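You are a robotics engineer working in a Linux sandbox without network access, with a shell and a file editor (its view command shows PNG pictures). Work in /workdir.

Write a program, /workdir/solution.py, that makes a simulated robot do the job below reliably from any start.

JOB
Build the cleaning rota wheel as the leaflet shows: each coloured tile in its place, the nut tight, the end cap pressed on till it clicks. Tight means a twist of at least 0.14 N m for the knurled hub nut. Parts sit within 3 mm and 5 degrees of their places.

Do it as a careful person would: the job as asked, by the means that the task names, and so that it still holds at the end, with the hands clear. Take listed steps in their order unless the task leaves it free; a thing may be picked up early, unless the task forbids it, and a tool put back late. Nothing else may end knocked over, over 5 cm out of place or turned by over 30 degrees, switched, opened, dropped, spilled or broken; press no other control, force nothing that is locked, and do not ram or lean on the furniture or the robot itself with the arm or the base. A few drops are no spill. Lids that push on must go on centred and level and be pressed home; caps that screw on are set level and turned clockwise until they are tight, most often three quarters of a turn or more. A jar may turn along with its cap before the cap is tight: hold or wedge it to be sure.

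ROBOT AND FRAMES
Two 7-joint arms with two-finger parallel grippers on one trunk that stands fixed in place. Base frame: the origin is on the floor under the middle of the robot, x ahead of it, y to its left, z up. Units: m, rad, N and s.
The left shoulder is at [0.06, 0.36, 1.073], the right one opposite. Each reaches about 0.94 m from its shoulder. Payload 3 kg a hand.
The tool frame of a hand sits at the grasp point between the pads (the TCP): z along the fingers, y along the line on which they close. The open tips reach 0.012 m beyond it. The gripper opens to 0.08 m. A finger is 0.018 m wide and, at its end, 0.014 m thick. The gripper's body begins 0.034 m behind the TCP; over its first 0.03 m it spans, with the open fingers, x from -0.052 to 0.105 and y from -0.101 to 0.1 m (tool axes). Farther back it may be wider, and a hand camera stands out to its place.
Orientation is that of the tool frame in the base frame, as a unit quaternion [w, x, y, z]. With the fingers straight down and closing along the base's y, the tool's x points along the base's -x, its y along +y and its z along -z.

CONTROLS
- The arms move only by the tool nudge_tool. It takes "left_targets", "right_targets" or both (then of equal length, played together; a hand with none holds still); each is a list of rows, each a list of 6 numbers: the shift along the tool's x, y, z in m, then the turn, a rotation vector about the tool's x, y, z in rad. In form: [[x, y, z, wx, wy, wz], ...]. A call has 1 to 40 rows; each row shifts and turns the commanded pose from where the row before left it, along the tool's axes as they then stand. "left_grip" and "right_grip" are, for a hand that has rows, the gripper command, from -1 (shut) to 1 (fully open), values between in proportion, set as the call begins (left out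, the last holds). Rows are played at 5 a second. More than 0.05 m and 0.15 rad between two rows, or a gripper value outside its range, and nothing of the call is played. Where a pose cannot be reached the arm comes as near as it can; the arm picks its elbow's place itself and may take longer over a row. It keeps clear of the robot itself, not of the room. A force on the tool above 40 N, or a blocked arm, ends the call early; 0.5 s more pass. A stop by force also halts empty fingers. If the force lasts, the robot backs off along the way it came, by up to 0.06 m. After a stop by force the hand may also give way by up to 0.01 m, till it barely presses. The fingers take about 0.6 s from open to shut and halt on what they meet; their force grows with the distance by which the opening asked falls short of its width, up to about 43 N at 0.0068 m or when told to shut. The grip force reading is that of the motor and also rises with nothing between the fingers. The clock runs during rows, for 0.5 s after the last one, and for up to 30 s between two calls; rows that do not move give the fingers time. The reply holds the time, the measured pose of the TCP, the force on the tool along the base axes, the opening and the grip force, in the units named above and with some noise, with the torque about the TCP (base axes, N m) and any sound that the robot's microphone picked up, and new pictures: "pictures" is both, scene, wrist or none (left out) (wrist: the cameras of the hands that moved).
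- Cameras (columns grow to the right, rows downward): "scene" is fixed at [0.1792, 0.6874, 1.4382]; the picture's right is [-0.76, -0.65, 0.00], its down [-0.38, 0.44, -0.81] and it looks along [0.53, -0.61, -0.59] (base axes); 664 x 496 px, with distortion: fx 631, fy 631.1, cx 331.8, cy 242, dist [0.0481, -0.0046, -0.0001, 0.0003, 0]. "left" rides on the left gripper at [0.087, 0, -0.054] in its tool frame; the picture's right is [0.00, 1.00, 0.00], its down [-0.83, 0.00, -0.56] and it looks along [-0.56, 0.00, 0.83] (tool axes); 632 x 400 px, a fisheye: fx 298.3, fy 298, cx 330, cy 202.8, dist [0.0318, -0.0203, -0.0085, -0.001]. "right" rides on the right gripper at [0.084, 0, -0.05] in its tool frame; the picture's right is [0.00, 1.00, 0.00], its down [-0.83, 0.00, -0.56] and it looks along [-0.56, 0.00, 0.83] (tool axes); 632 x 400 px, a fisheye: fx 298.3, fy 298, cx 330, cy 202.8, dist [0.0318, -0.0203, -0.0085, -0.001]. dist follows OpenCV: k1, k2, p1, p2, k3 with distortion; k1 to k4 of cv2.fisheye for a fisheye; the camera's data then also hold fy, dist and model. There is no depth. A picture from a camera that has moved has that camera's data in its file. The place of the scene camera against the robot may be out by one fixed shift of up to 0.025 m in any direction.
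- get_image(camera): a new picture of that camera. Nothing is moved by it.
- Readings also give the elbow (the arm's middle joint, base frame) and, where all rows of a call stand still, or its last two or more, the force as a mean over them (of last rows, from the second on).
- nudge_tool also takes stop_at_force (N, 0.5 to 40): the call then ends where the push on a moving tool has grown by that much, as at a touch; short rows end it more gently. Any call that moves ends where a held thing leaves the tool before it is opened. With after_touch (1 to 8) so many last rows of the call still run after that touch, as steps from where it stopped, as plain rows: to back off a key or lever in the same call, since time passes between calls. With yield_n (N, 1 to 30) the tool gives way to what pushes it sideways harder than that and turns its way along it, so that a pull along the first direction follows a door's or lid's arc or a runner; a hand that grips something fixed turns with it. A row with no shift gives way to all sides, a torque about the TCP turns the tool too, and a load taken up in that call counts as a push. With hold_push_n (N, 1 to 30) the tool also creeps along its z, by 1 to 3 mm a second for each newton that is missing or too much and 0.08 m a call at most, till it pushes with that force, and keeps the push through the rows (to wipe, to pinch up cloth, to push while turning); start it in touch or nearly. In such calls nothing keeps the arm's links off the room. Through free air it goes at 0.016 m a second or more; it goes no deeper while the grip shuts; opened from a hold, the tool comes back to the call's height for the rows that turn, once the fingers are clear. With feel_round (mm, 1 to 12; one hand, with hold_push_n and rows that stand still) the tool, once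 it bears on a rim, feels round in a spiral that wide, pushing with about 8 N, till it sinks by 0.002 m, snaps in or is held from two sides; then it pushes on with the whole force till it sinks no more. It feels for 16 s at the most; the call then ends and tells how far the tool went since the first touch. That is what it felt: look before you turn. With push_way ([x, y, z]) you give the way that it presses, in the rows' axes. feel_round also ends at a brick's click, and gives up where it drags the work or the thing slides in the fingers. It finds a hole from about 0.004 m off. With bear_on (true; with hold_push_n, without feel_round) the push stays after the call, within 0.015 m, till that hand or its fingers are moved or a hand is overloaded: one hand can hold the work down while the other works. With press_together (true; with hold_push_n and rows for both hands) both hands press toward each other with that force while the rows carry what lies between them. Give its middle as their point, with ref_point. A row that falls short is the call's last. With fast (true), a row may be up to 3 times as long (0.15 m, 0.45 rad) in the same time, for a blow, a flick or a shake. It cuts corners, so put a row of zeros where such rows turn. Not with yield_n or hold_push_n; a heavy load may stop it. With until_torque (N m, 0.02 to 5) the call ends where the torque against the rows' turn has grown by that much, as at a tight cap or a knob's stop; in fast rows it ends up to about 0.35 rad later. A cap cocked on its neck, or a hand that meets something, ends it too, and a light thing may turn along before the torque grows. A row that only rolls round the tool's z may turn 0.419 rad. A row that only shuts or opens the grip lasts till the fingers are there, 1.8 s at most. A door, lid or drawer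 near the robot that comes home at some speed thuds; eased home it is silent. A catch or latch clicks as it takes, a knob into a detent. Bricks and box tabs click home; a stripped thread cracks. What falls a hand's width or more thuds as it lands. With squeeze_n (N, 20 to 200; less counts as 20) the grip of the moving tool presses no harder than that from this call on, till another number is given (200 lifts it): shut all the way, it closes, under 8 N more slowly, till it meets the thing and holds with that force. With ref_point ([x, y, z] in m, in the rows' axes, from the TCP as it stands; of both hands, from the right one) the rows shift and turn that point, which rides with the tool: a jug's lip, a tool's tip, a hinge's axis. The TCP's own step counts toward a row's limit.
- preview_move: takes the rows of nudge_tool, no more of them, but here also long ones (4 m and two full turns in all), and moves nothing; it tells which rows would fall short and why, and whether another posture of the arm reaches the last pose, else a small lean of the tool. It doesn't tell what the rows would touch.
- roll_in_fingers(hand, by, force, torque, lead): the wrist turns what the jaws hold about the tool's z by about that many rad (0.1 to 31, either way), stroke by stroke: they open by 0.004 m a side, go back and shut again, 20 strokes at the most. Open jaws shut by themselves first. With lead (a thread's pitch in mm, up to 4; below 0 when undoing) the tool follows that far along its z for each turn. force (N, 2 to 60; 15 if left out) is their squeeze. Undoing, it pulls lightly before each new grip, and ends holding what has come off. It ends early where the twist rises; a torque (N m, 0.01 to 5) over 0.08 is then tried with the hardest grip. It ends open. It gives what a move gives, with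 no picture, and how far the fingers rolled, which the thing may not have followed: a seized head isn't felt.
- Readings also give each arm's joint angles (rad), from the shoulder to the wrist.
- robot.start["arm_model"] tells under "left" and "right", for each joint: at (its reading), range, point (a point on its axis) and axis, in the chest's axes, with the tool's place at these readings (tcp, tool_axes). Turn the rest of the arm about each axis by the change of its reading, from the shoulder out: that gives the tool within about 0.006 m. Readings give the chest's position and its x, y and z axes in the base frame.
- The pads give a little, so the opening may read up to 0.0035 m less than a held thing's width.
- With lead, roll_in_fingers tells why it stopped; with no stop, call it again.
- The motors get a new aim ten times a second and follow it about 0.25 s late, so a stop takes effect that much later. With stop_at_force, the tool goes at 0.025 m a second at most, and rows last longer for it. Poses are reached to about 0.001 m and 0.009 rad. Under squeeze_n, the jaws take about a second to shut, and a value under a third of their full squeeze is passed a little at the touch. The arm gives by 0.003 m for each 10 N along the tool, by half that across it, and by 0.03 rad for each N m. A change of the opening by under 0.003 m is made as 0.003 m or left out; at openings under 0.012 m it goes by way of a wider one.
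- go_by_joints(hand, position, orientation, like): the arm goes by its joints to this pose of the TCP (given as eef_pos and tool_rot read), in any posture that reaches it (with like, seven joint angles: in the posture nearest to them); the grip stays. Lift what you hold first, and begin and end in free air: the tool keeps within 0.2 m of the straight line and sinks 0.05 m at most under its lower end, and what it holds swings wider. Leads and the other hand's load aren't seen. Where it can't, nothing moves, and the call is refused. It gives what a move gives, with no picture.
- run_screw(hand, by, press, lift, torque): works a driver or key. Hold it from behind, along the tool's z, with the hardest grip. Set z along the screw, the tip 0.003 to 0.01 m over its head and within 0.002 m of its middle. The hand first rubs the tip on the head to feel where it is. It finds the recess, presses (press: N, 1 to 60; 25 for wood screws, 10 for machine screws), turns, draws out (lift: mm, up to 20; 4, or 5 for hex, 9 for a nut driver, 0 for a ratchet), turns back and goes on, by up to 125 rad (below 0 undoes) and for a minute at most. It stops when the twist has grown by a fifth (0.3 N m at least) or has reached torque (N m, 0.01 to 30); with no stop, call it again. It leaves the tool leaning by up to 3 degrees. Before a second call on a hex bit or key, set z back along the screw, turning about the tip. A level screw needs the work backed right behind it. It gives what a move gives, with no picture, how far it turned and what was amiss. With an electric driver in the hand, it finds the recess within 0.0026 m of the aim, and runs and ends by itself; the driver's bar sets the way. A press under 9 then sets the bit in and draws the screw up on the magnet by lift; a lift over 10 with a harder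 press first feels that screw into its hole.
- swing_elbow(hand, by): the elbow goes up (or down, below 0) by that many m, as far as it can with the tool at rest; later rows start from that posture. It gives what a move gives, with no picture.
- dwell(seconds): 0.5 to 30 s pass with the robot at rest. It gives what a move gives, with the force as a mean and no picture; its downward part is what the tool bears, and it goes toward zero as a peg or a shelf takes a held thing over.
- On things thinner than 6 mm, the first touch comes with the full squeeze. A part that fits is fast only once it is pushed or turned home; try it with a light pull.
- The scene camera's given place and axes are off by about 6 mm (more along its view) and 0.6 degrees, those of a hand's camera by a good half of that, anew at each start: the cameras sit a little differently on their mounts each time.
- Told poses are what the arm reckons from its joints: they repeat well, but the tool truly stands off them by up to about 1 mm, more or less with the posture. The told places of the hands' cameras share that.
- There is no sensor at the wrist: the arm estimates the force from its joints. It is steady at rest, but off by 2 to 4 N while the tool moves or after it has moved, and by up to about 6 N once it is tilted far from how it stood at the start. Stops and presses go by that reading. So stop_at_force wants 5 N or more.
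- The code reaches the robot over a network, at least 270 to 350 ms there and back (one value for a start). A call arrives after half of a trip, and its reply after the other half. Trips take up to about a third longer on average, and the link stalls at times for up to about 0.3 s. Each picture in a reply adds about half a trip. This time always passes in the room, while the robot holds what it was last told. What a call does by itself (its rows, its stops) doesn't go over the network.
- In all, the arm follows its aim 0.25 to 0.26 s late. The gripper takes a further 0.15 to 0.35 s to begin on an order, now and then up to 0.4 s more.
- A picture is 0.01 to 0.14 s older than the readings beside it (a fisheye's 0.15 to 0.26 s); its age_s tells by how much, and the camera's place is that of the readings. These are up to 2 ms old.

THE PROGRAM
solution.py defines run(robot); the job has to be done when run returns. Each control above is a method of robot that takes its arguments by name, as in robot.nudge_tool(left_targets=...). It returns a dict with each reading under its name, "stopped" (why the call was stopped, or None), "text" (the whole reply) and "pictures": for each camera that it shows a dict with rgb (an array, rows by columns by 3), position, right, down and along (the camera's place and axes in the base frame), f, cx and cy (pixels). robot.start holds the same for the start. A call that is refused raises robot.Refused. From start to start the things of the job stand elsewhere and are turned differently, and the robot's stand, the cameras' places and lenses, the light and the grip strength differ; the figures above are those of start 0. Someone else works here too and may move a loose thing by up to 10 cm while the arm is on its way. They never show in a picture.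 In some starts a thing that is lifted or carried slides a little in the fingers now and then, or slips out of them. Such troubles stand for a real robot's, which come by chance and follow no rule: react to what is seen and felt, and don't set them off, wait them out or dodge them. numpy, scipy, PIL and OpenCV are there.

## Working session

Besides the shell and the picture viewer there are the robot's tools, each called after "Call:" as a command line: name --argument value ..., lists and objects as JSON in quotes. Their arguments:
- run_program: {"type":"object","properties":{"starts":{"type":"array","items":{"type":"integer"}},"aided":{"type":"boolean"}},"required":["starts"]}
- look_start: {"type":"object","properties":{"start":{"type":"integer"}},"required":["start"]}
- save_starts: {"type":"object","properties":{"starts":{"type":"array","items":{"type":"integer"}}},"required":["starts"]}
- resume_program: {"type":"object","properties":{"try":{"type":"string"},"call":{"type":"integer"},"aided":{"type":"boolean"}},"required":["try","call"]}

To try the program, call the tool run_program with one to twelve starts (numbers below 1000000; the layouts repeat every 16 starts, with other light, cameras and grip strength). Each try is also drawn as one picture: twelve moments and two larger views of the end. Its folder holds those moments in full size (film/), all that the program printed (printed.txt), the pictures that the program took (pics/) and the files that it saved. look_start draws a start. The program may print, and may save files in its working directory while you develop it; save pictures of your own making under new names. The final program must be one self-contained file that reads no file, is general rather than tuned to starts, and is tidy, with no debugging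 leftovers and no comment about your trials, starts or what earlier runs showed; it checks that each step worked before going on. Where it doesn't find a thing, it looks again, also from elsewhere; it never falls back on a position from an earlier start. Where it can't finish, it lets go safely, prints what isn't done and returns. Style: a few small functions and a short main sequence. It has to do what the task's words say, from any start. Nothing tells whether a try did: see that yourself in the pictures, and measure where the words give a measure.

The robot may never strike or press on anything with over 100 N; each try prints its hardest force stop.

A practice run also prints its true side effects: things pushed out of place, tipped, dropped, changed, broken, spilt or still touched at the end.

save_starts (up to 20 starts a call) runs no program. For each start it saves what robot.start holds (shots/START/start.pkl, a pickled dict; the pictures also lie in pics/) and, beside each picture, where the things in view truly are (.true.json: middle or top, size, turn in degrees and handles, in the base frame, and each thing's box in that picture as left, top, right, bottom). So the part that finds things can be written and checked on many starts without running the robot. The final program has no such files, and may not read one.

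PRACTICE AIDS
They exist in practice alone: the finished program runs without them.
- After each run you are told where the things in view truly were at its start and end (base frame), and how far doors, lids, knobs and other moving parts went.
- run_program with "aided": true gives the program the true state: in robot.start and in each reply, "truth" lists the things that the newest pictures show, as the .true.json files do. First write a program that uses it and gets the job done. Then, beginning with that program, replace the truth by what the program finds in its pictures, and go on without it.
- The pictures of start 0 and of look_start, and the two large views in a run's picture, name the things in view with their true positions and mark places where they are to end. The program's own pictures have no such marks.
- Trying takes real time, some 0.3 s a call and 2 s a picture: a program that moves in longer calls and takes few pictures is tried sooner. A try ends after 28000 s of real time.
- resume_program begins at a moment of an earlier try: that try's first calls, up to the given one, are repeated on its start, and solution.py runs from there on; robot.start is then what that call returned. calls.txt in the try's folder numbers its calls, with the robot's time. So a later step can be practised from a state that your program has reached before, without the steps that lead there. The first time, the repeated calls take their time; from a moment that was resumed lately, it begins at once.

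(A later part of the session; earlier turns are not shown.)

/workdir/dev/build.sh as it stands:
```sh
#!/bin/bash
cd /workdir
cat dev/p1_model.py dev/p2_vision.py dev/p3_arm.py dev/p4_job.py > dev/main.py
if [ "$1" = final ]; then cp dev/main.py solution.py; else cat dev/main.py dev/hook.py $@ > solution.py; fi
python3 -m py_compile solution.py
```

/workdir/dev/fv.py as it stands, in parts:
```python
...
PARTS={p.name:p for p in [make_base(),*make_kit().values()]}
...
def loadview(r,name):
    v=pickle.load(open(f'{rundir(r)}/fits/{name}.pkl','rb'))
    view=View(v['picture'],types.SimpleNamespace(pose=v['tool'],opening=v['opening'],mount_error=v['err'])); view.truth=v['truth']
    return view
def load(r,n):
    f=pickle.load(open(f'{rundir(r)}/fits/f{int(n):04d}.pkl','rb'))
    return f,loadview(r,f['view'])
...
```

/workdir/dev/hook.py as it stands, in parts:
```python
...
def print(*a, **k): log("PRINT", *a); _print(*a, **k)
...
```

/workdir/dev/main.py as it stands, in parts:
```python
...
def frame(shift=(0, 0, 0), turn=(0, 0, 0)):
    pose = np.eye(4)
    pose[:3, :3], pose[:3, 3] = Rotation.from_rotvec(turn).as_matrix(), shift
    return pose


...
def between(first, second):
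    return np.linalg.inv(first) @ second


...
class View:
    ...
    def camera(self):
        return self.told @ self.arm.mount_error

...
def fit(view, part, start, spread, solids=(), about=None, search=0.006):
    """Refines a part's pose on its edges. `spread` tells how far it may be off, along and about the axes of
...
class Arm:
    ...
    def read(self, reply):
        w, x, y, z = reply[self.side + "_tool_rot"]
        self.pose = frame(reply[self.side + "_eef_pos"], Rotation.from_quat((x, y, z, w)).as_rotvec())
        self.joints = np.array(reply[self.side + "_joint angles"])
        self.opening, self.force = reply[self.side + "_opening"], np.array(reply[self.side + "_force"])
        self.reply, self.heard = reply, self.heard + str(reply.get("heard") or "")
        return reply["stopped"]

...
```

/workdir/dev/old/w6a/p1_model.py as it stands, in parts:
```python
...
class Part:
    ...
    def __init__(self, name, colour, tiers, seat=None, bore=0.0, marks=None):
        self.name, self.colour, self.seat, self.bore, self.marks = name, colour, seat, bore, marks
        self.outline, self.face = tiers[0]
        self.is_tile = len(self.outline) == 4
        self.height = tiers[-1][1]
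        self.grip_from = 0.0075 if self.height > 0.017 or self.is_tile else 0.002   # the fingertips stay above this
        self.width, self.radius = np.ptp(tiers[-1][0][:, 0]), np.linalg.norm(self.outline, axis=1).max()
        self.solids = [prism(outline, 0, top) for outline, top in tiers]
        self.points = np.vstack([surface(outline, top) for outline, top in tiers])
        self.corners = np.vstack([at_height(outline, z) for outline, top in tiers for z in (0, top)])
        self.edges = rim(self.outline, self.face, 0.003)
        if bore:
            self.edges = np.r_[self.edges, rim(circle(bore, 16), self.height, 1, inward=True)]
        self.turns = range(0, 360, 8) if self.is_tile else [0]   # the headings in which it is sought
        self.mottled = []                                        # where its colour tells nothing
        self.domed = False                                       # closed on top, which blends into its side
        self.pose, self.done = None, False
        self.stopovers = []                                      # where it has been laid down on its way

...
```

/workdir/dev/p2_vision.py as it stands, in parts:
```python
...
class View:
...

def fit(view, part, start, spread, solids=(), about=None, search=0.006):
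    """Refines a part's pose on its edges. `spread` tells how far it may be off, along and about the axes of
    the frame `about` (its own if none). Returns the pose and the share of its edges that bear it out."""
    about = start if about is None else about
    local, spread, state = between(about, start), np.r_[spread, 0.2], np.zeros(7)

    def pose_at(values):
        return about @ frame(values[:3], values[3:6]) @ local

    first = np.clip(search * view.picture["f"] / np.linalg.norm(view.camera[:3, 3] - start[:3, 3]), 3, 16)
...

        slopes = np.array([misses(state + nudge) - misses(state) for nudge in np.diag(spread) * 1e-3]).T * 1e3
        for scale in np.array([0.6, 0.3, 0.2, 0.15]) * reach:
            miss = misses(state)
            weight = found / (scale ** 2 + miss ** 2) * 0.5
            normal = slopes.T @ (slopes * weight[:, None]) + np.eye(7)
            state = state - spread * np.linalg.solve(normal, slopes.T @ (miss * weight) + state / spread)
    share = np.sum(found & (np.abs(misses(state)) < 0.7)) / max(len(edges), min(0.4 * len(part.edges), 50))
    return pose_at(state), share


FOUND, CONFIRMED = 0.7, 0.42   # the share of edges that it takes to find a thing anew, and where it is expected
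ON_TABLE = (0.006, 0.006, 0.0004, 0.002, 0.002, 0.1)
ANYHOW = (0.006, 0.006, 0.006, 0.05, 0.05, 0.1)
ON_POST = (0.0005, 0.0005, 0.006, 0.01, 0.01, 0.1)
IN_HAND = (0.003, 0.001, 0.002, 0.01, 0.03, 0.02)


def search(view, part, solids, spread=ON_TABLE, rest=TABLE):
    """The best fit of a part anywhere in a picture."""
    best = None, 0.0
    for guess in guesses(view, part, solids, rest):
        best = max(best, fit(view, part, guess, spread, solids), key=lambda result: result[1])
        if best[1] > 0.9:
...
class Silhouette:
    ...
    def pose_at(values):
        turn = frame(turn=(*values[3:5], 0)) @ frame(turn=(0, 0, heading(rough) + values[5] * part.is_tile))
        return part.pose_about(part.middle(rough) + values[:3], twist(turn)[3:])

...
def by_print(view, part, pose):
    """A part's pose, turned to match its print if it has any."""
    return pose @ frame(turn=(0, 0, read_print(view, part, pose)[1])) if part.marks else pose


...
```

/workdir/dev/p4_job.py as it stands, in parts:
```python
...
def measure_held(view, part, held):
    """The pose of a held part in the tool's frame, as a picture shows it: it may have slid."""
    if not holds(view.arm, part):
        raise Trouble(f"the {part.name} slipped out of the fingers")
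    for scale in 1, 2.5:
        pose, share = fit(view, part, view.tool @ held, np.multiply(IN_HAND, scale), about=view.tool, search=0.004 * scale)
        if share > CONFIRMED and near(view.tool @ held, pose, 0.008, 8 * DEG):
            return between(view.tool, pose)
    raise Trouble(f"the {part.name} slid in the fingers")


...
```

View /tmp/v.png

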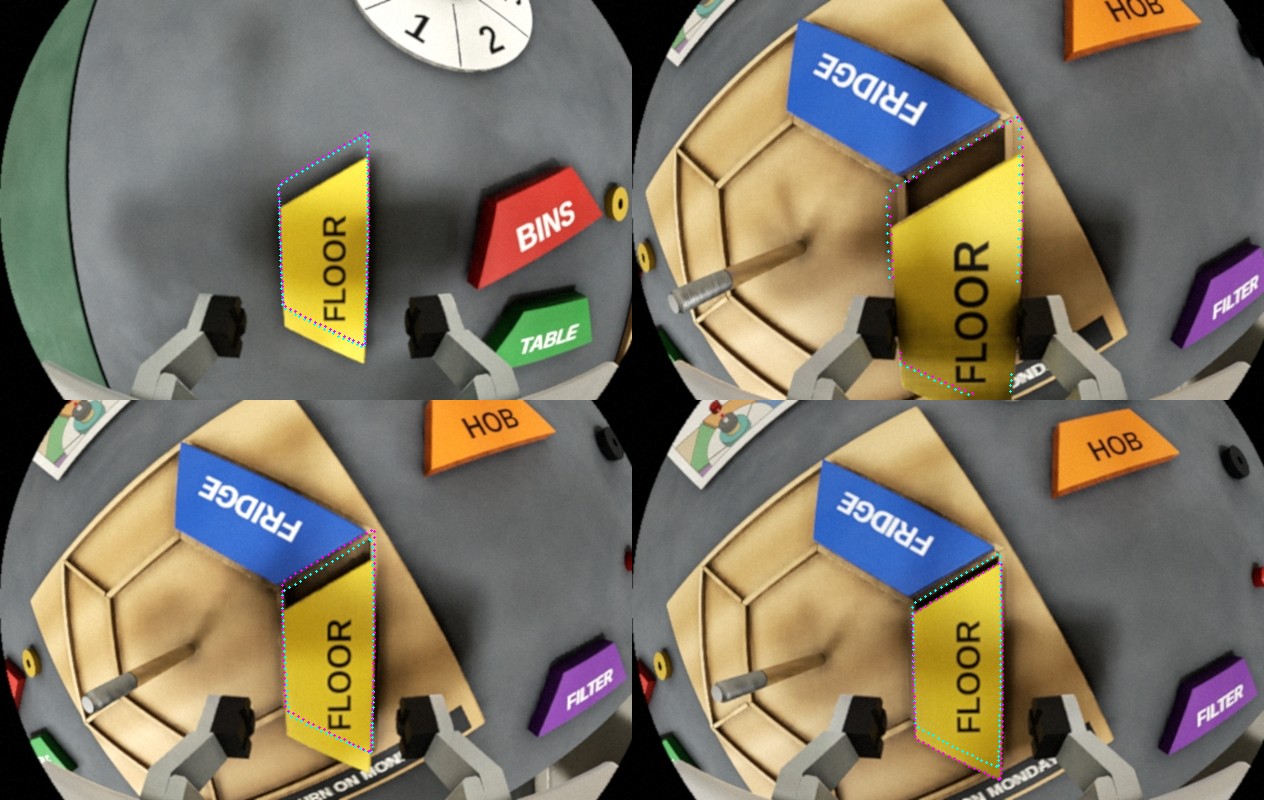

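```bash
cd /workdir; grep "yellow tile share" runs/028_start39/log.txt | head -8 | cut -c1-170
cat > dev/t_long.py <<'EOF'
import sys; args=sys.argv[1:]; sys.argv=sys.argv[:1]; __name__='x'
exec(open('/workdir/dev/fv.py').read())
import collections
H=collections.Counter()
for d in args:
    r=d.split('/')[-1][:3]+':'+d.split('start')[-1]
    for fn in sorted(glob.glob(d+'/fits/f*.pkl')):
        f=pickle.load(open(fn,'rb'))
        if not f['name'].endswith('tile'): continue
        H[round(f['share'],1)]+=1
        if f['share']>0.9 : continue
        view=loadview(r,f['view']); part=PARTS[f['name']]
        res=[fit(view,part,f['start']@frame((0,s,0)),f['spread'],f['solids'],f['about'],f['search']) for s in (-0.016,-0.008,0.008,0.016)]
        p,s=max(res,key=lambda x:x[1])
        dy=between(f['pose'],p)[:3,3]*1e3
        if s>f['share']+0.04 and s>0.42 and np.linalg.norm(dy)>1.2: print(r,fn[-8:-4],f['view'],f['name'],'held' if f['about'] is not None else '    ','was %.2f now %.2f'%(f['share'],s),dy, 'dist %.2f'%np.linalg.norm(view.camera[:3,3]-p[:3,3]))
print(sorted(H.items()))
EOF
python3 dev/t_long.py runs/027_* runs/028_*
```

```text
[44]   fit#19 yellow tile share=1.00 at [592.15 324.98 740.06] h=-144.9 tilt=0.0 change [ 0.12 -7.97  0.06] r[-0.02  0.    7.08]
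[60]   fit#40 yellow tile share=0.73 at [597.77 317.25 740.  ] h=-145.2 tilt=0.0 change [-3.78  1.21  0.  ] r[ 0.   -0.   -1.18]
[60]   fit#41 yellow tile share=0.63 at [609.07 300.91 739.99] h=-145.4 tilt=0.0 change [-4.08 -1.13 -0.01] r[0.02 0.   6.59]
[60]   fit#42 yellow tile share=0.50 at [587.28 332.1  740.  ] h=35.1 tilt=0.0 change [ 1.77 -3.35  0.  ] r[ 0.01 -0.    3.14]
[104]   fit#79 yellow tile share=0.59 at [597.52 317.28 740.05] h=-144.9 tilt=0.0 change [ 0.19 -0.17  0.05] r[ 0.   -0.    0.25]
[112]   fit#80 yellow tile share=0.59 at [752.4  459.52 740.11] h=-90.2 tilt=0.0 change [0.48 0.52 0.11] r[-0.01  0.   -0.18]
[117]   fit#81 yellow tile share=0.56 at [753.84 459.09 740.21] h=-90.1 tilt=0.0 change [0.43 1.44 0.1 ] r[-0.01  0.    0.06]
[122]   fit#82 yellow tile share=0.66 at [688.88 -34.18 780.63] h=-111.8 tilt=0.8 change [ 1.3   0.07 -0.45] r[ 0.83 -0.12  0.48] held [ 1.81  1.3  27.89]
027:23 0039 v0079 yellow tile      was 0.77 now 0.98 [-0.02  2.62  0.13] dist 0.16
027:24 0026 v0058 yellow tile      was 0.37 now 0.42 [ -0.4  -10.95   0.01] dist 0.49
027:24 0027 v0058 yellow tile      was 0.53 now 0.59 [ 0.04  5.9  -0.  ] dist 0.46
027:25 0040 v0072 purple tile      was 0.44 now 0.49 [ 1.82  3.43 -0.  ] dist 0.50
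027:25 0056 v0078 yellow tile      was 0.68 now 0.86 [-0.23 12.37 -0.01] dist 0.41
027:26 0046 v0091 purple tile      was 0.48 now 0.53 [  1.85 -13.81  -0.02] dist 0.49
027:26 0047 v0091 purple tile      was 0.74 now 1.00 [-0.06 -6.48 -0.01] dist 0.47
027:29 0041 v0081 yellow tile      was 0.78 now 0.99 [-0.01  2.19  0.13] dist 0.16
027:30 0018 v0044 yellow tile      was 0.23 now 0.49 [ 1.44 -6.16 -0.01] dist 0.52
027:30 0019 v0044 yellow tile      was 0.24 now 0.44 [ 0.85 22.64 -0.03] dist 0.48
027:30 0055 v0094 yellow tile      was 0.77 now 1.00 [ -9.17  -2.53 -11.44] dist 0.23
027:31 0020 v0044 purple tile      was 0.33 now 0.43 [-0.08 12.43  0.01] dist 0.46
027:31 0021 v0044 purple tile      was 0.51 now 0.64 [-1.85 12.17  0.02] dist 0.46
027:32 0021 v0044 purple tile      was 0.48 now 0.56 [ 1.51 -4.11  0.07] dist 0.46
027:32 0022 v0044 purple tile      was 0.44 now 0.52 [-0.06 12.8   0.02] dist 0.47
027:34 0023 v0044 purple tile      was 0.29 now 0.44 [ 0.89  5.45 -0.05] dist 0.45
027:34 0025 v0044 purple tile      was 0.50 now 0.65 [ 0.08 19.98 -0.01] dist 0.43
028:35 0027 v0046 purple tile      was 0.41 now 0.73 [ 6.18 -3.55 -0.04] dist 0.46
028:35 0028 v0046 purple tile      was 0.34 now 0.49 [ 0.03 11.3  -0.01] dist 0.46
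028:36 0020 v0044 purple tile      was 0.19 now 0.60 [ 5.52 18.66 -0.01] dist 0.45
028:36 0021 v0044 purple tile      was 0.29 now 0.54 [1.65 8.82 0.02] dist 0.47
028:37 0021 v0044 purple tile      was 0.52 now 0.62 [0.1  8.12 0.  ] dist 0.43
028:38 0020 v0044 purple tile      was 0.48 now 0.57 [2.51 7.5  0.  ] dist 0.43
028:38 0034 v0047 purple tile      was 0.70 now 0.80 [  0.03 -18.     0.  ] dist 0.42
028:38 0052 v0117 purple tile      was 0.41 now 0.47 [ 0.16 10.58  0.03] dist 0.17
028:38 0064 v0124 purple tile      was 0.45 now 0.57 [-3.94 11.92 -0.02] dist 0.41
028:39 0021 v0044 purple tile      was 0.29 now 0.53 [-0.35 18.5  -0.  ] dist 0.47
028:39 0040 v0060 yellow tile      was 0.73 now 1.00 [ 0.08 -9.51  0.03] dist 0.49
028:39 0041 v0060 yellow tile      was 0.63 now 0.77 [ -0.02 -11.46   0.01] dist 0.48
028:39 0042 v0060 yellow tile      was 0.50 now 0.58 [ -0.01 -17.79  -0.  ] dist 0.48
028:39 0044 v0060 purple tile      was 0.36 now 0.62 [-0.9  16.85  0.01] dist 0.47
028:39 0046 v0060 purple tile      was 0.46 now 0.52 [ -0.22 -15.23  -0.02] dist 0.47
028:39 0079 v0104 yellow tile      was 0.59 now 0.98 [-0.02 -8.63  0.2 ] dist 0.16
028:39 0080 v0112 yellow tile      was 0.59 now 0.99 [ -0.01 -10.57   0.08] dist 0.15
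028:39 0081 v0117 yellow tile      was 0.56 now 1.00 [ -0.02 -12.56   0.22] dist 0.17
028:39 0082 v0122 yellow tile held was 0.66 now 0.85 [ -0.25 -12.08   1.22] dist 0.12
028:39 0084 v0126 yellow tile held was 0.62 now 0.79 [-0.13 -9.91  0.82] dist 0.12
028:39 0086 v0130 yellow tile held was 0.63 now 0.79 [ -0.07 -10.89   0.72] dist 0.12
028:39 0088 v0135 yellow tile held was 0.52 now 0.83 [ -0.41 -10.63   2.01] dist 0.12
028:39 0091 v0140 yellow tile      was 0.61 now 0.92 [ -0.43 -14.31   0.53] dist 0.16
028:39 0092 v0145 yellow tile      was 0.62 now 0.94 [ -0.09 -13.22   0.46] dist 0.17
028:39 0093 v0150 yellow tile held was 0.51 now 0.81 [  0.33 -10.07   0.08] dist 0.12
028:39 0095 v0156 yellow tile held was 0.68 now 0.83 [-0.04 -9.4   0.06] dist 0.12
028:39 0098 v0162 yellow tile      was 0.74 now 0.97 [-0.48 -8.73 -0.22] dist 0.16
028:39 0099 v0167 yellow tile      was 0.68 now 0.90 [-0.   -8.89 -0.13] dist 0.17
028:39 0100 v0172 yellow tile held was 0.64 now 0.81 [ 0.09 -9.27 -0.03] dist 0.12
028:39 0102 v0178 yellow tile held was 0.65 now 0.75 [ 0.03 -7.63  1.  ] dist 0.12
028:39 0104 v0182 yellow tile held was 0.69 now 0.82 [-0.01 -5.51  0.13] dist 0.12
028:41 0019 v0044 purple tile      was 0.48 now 0.54 [ 0.01  9.66 -0.01] dist 0.47
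028:43 0069 v0104 yellow tile      was 0.27 now 0.48 [ 5.46 -6.18 -0.01] dist 0.62
028:43 0075 v0106 yellow tile      was 0.35 now 0.43 [-0.81 -6.82 -4.79] dist 0.47
028:43 0077 v0106 yellow tile      was 0.30 now 0.43 [ -1.41 -13.61  -2.69] dist 0.47
028:43 0078 v0104 yellow tile      was 0.33 now 0.50 [ -0.46 -13.91  -1.65] dist 0.56
028:43 0082 v0106 yellow tile      was 0.41 now 0.70 [ 3.19  9.45 -5.01] dist 0.46
028:43 0083 v0099 yellow tile      was 0.71 now 0.84 [  2.91 -18.65  -4.11] dist 0.43
028:43 0084 v0106 yellow tile      was 0.62 now 0.70 [ 1.75 17.57 -1.13] dist 0.46
028:43 0085 v0104 yellow tile      was 0.33 now 0.43 [ -3.49 -15.19  -0.63] dist 0.54
028:43 0086 v0106 yellow tile      was 0.35 now 0.70 [-0.6   8.73 -4.46] dist 0.46
028:43 0089 v0106 yellow tile      was 0.35 now 0.50 [ -5.61 -17.49   0.69] dist 0.44
028:43 0090 v0099 yellow tile      was 0.34 now 0.61 [  3.98 -18.94   4.61] dist 0.42
028:43 0091 v0106 yellow tile      was 0.42 now 0.50 [ -3.19 -13.57   1.45] dist 0.44
028:43 0093 v0106 yellow tile      was 0.27 now 0.50 [ -3.62 -19.01   0.69] dist 0.44
028:43 0109 v0094 yellow tile      was 0.80 now 0.89 [-0.64  5.51 -0.68] dist 0.50
028:43 0113 v0104 yellow tile      was 0.69 now 0.84 [-1.12  9.93 -1.37] dist 0.55
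028:43 0117 v0106 yellow tile      was 0.33 now 0.48 [ 0.29  6.43 -0.86] dist 0.45
028:43 0119 v0106 yellow tile      was 0.32 now 0.48 [-3.24  6.94 -2.02] dist 0.45
028:43 0120 v0104 yellow tile      was 0.31 now 0.43 [0.16 7.81 0.57] dist 0.54
028:43 0121 v0106 yellow tile      was 0.34 now 0.48 [-2.14  3.17 -2.16] dist 0.45
028:43 0122 v0091 yellow tile      was 0.00 now 0.42 [ -5.52 -22.99   5.98] dist 0.40
028:43 0127 v0104 yellow tile      was 0.36 now 0.54 [-0.16 -7.9  -1.87] dist 0.57
028:43 0129 v0091 yellow tile      was 0.32 now 0.47 [ 0.41 -8.75 -0.06] dist 0.38
028:43 0131 v0106 yellow tile      was 0.39 now 0.59 [ 2.17  3.72 -2.06] dist 0.46
028:43 0132 v0099 yellow tile      was 0.13 now 1.00 [-10.45 -15.44   3.14] dist 0.42
028:43 0133 v0106 yellow tile      was 0.22 now 0.59 [-4.62  3.28 -3.84] dist 0.46
028:43 0134 v0104 yellow tile      was 0.38 now 0.47 [ -4.78 -10.71   1.38] dist 0.55
028:43 0135 v0106 yellow tile      was 0.47 now 0.59 [-5.9   8.11 -2.23] dist 0.46
028:43 0138 v0106 yellow tile      was 0.51 now 0.67 [-1.92 -4.67 -0.63] dist 0.46
028:43 0139 v0099 yellow tile      was 0.38 now 0.72 [ -6.54 -13.91  -2.31] dist 0.43
028:43 0140 v0106 yellow tile      was 0.51 now 0.67 [-1.62 -3.21 -3.23] dist 0.46
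028:43 0142 v0106 yellow tile      was 0.59 now 0.67 [-7.09 -5.03 -4.17] dist 0.46
028:43 0148 v0104 yellow tile      was 0.25 now 0.43 [1.3  8.64 1.06] dist 0.53
028:43 0174 v0099 yellow tile      was 0.51 now 0.57 [ -0.9  -13.86  -1.35] dist 0.42
028:43 0192 v0091 yellow tile      was 0.00 now 0.43 [ 7.74 16.66  0.09] dist 0.42
028:43 0197 v0104 yellow tile      was 0.24 now 0.52 [ 3.3  -7.92 -1.17] dist 0.62
028:43 0213 v0091 yellow tile      was 0.21 now 1.00 [ 2.73 -3.91 -3.72] dist 0.39
028:43 0225 v0104 yellow tile      was 0.26 now 0.56 [  1.91 -13.19  -4.96] dist 0.57
028:43 0231 v0106 yellow tile      was 0.32 now 0.43 [4.28 9.77 6.46] dist 0.45
028:43 0232 v0104 yellow tile      was 0.34 now 0.45 [-0.62  8.68 -0.81] dist 0.54
028:43 0233 v0106 yellow tile      was 0.30 now 0.43 [2.75 9.59 4.89] dist 0.45
028:43 0234 v0121 yellow tile      was 0.47 now 0.99 [-2.84  3.42  1.05] dist 0.27
028:43 0235 v0121 yellow tile      was 0.48 now 0.99 [-1.8  -0.88  5.27] dist 0.27
028:43 0237 v0121 yellow tile      was 0.60 now 0.99 [-2.49 -0.15  0.98] dist 0.27
028:45 0039 v0061 blue tile      was 0.44 now 0.55 [ 0.34 11.1   0.04] dist 0.40
028:45 0091 v0095 blue tile      was 0.24 now 0.73 [ -0.9  -20.15   0.02] dist 0.39
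028:45 0095 v0114 blue tile      was 0.83 now 1.00 [-0.76 -2.81 -0.13] dist 0.28
028:45 0096 v0114 blue tile      was 0.67 now 1.00 [-5.86 -4.35  7.26] dist 0.28
028:45 0097 v0114 blue tile      was 0.82 now 1.00 [-1.17 -1.43  4.9 ] dist 0.28
028:45 0098 v0114 blue tile      was 0.65 now 1.00 [-0.97 -3.98  1.24] dist 0.28
028:45 0099 v0114 blue tile      was 0.62 now 1.00 [-1.2  -8.47 -1.61] dist 0.28
028:45 0113 v0125 blue tile      was 0.35 now 0.48 [-0.12  9.29 -0.02] dist 0.40
028:45 0156 v0179 yellow tile      was 0.35 now 0.45 [-2.84 -8.97 -0.02] dist 0.51
028:45 0157 v0179 yellow tile      was 0.29 now 0.54 [-5.85 -5.12  0.03] dist 0.49
028:45 0160 v0179 purple tile      was 0.31 now 0.44 [-0.92 11.09 -0.04] dist 0.48
028:45 0161 v0179 purple tile      was 0.47 now 0.54 [0.04 8.01 0.01] dist 0.48
028:45 0179 v0185 blue tile      was 0.35 now 0.45 [-0.17 13.44  0.01] dist 0.42
028:45 0182 v0206 blue tile      was 0.40 now 0.90 [-4.04 -3.28 -4.07] dist 0.23
028:45 0183 v0206 blue tile      was 0.74 now 0.90 [ 1.57 -7.   -4.5 ] dist 0.23
028:45 0185 v0206 blue tile      was 0.81 now 0.90 [ 2.52 -0.67  5.7 ] dist 0.23
028:45 0187 v0206 blue tile      was 0.42 now 0.91 [-3.86 -3.19 -3.65] dist 0.23
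028:45 0188 v0206 blue tile      was 0.76 now 0.91 [ 1.8  -7.84 -5.1 ] dist 0.23
028:46 0018 v0044 purple tile      was 0.30 now 0.42 [ -0.09 -23.08   0.04] dist 0.49
028:46 0019 v0044 purple tile      was 0.31 now 0.42 [-0.06 13.94  0.01] dist 0.46
028:46 0020 v0044 purple tile      was 0.32 now 0.43 [-0.31 -8.15 -0.02] dist 0.46
[(np.float64(0.0), 27), (np.float64(0.1), 10), (np.float64(0.2), 74), (np.float64(0.3), 74), (np.float64(0.4), 39), (np.float64(0.5), 29), (np.float64(0.6), 22), (np.float64(0.7), 36), (np.float64(0.8), 138), (np.float64(0.9), 284), (np.float64(1.0), 658)]
```

```bash
cd /workdir; mkdir -p dev/old/w7a && cp dev/p?_*.py dev/old/w7a/; python3 - <<'EOF'
import re
def sub(fn, a, b):
    s=open(fn).read(); assert s.count(a)==1,(fn,a,s.count(a)); open(fn,'w').write(s.replace(a,b))
sub('dev/p1_model.py',"self.is_tile = len(self.outline) == 4","self.is_tile = seat is not None and len(self.outline) == 4")
sub('dev/p2_vision.py','''def fit(view, part, start, spread, solids=(), about=None, search=0.006):
    """Refines''','''def refine(view, part, start, spread, solids, about, search):
    """Refines''')
sub('dev/p2_vision.py','''    return pose_at(state), share


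FOUND''','''    return pose_at(state), share


def fit(view, part, start, spread, solids=(), about=None, search=0.006):
    """As `refine`; but a tile's long edges match even if it lies farther along them, so it is sought there too."""
    pose, share = refine(view, part, start, spread, solids, about, search)
    for shift in 0.008, -0.008, 0.016, -0.016:
        if part.is_tile and 0.4 < share < 0.9:
            other, its_share = refine(view, part, start @ frame((0, shift, 0)), spread, solids, about, search)
            if its_share > share + 0.05:
                pose, share = other, its_share
    return pose, share


FOUND''')
sub('dev/p4_job.py','''    """The pose of a held part in the tool's frame, as a picture shows it: it may have slid."""''','''    """The pose of a held part in the tool's frame, as a picture shows it: it may have slid or turned."""''')
sub('dev/p4_job.py',"            return between(view.tool, pose)\n","            return between(view.tool, by_print(view, part, pose))\n")
EOF
dev/build.sh; python3 dev/fv.py 28:39 81 82 91 98; grep -n "is_tile" dev/p*.py | wc -l
```

```text
81 yellow tile was 0.56 now 1.00 [741.28 459.14 740.42] tilt 0.0
82 yellow tile was 0.66 now 0.85 [677.8  -29.52 781.52] tilt 0.9
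91 yellow tile was 0.61 now 0.92 [682.81 -29.7  758.04] tilt 3.2
98 yellow tile was 0.74 now 0.97 [682.53 -29.98 757.67] tilt 3.4
20
```

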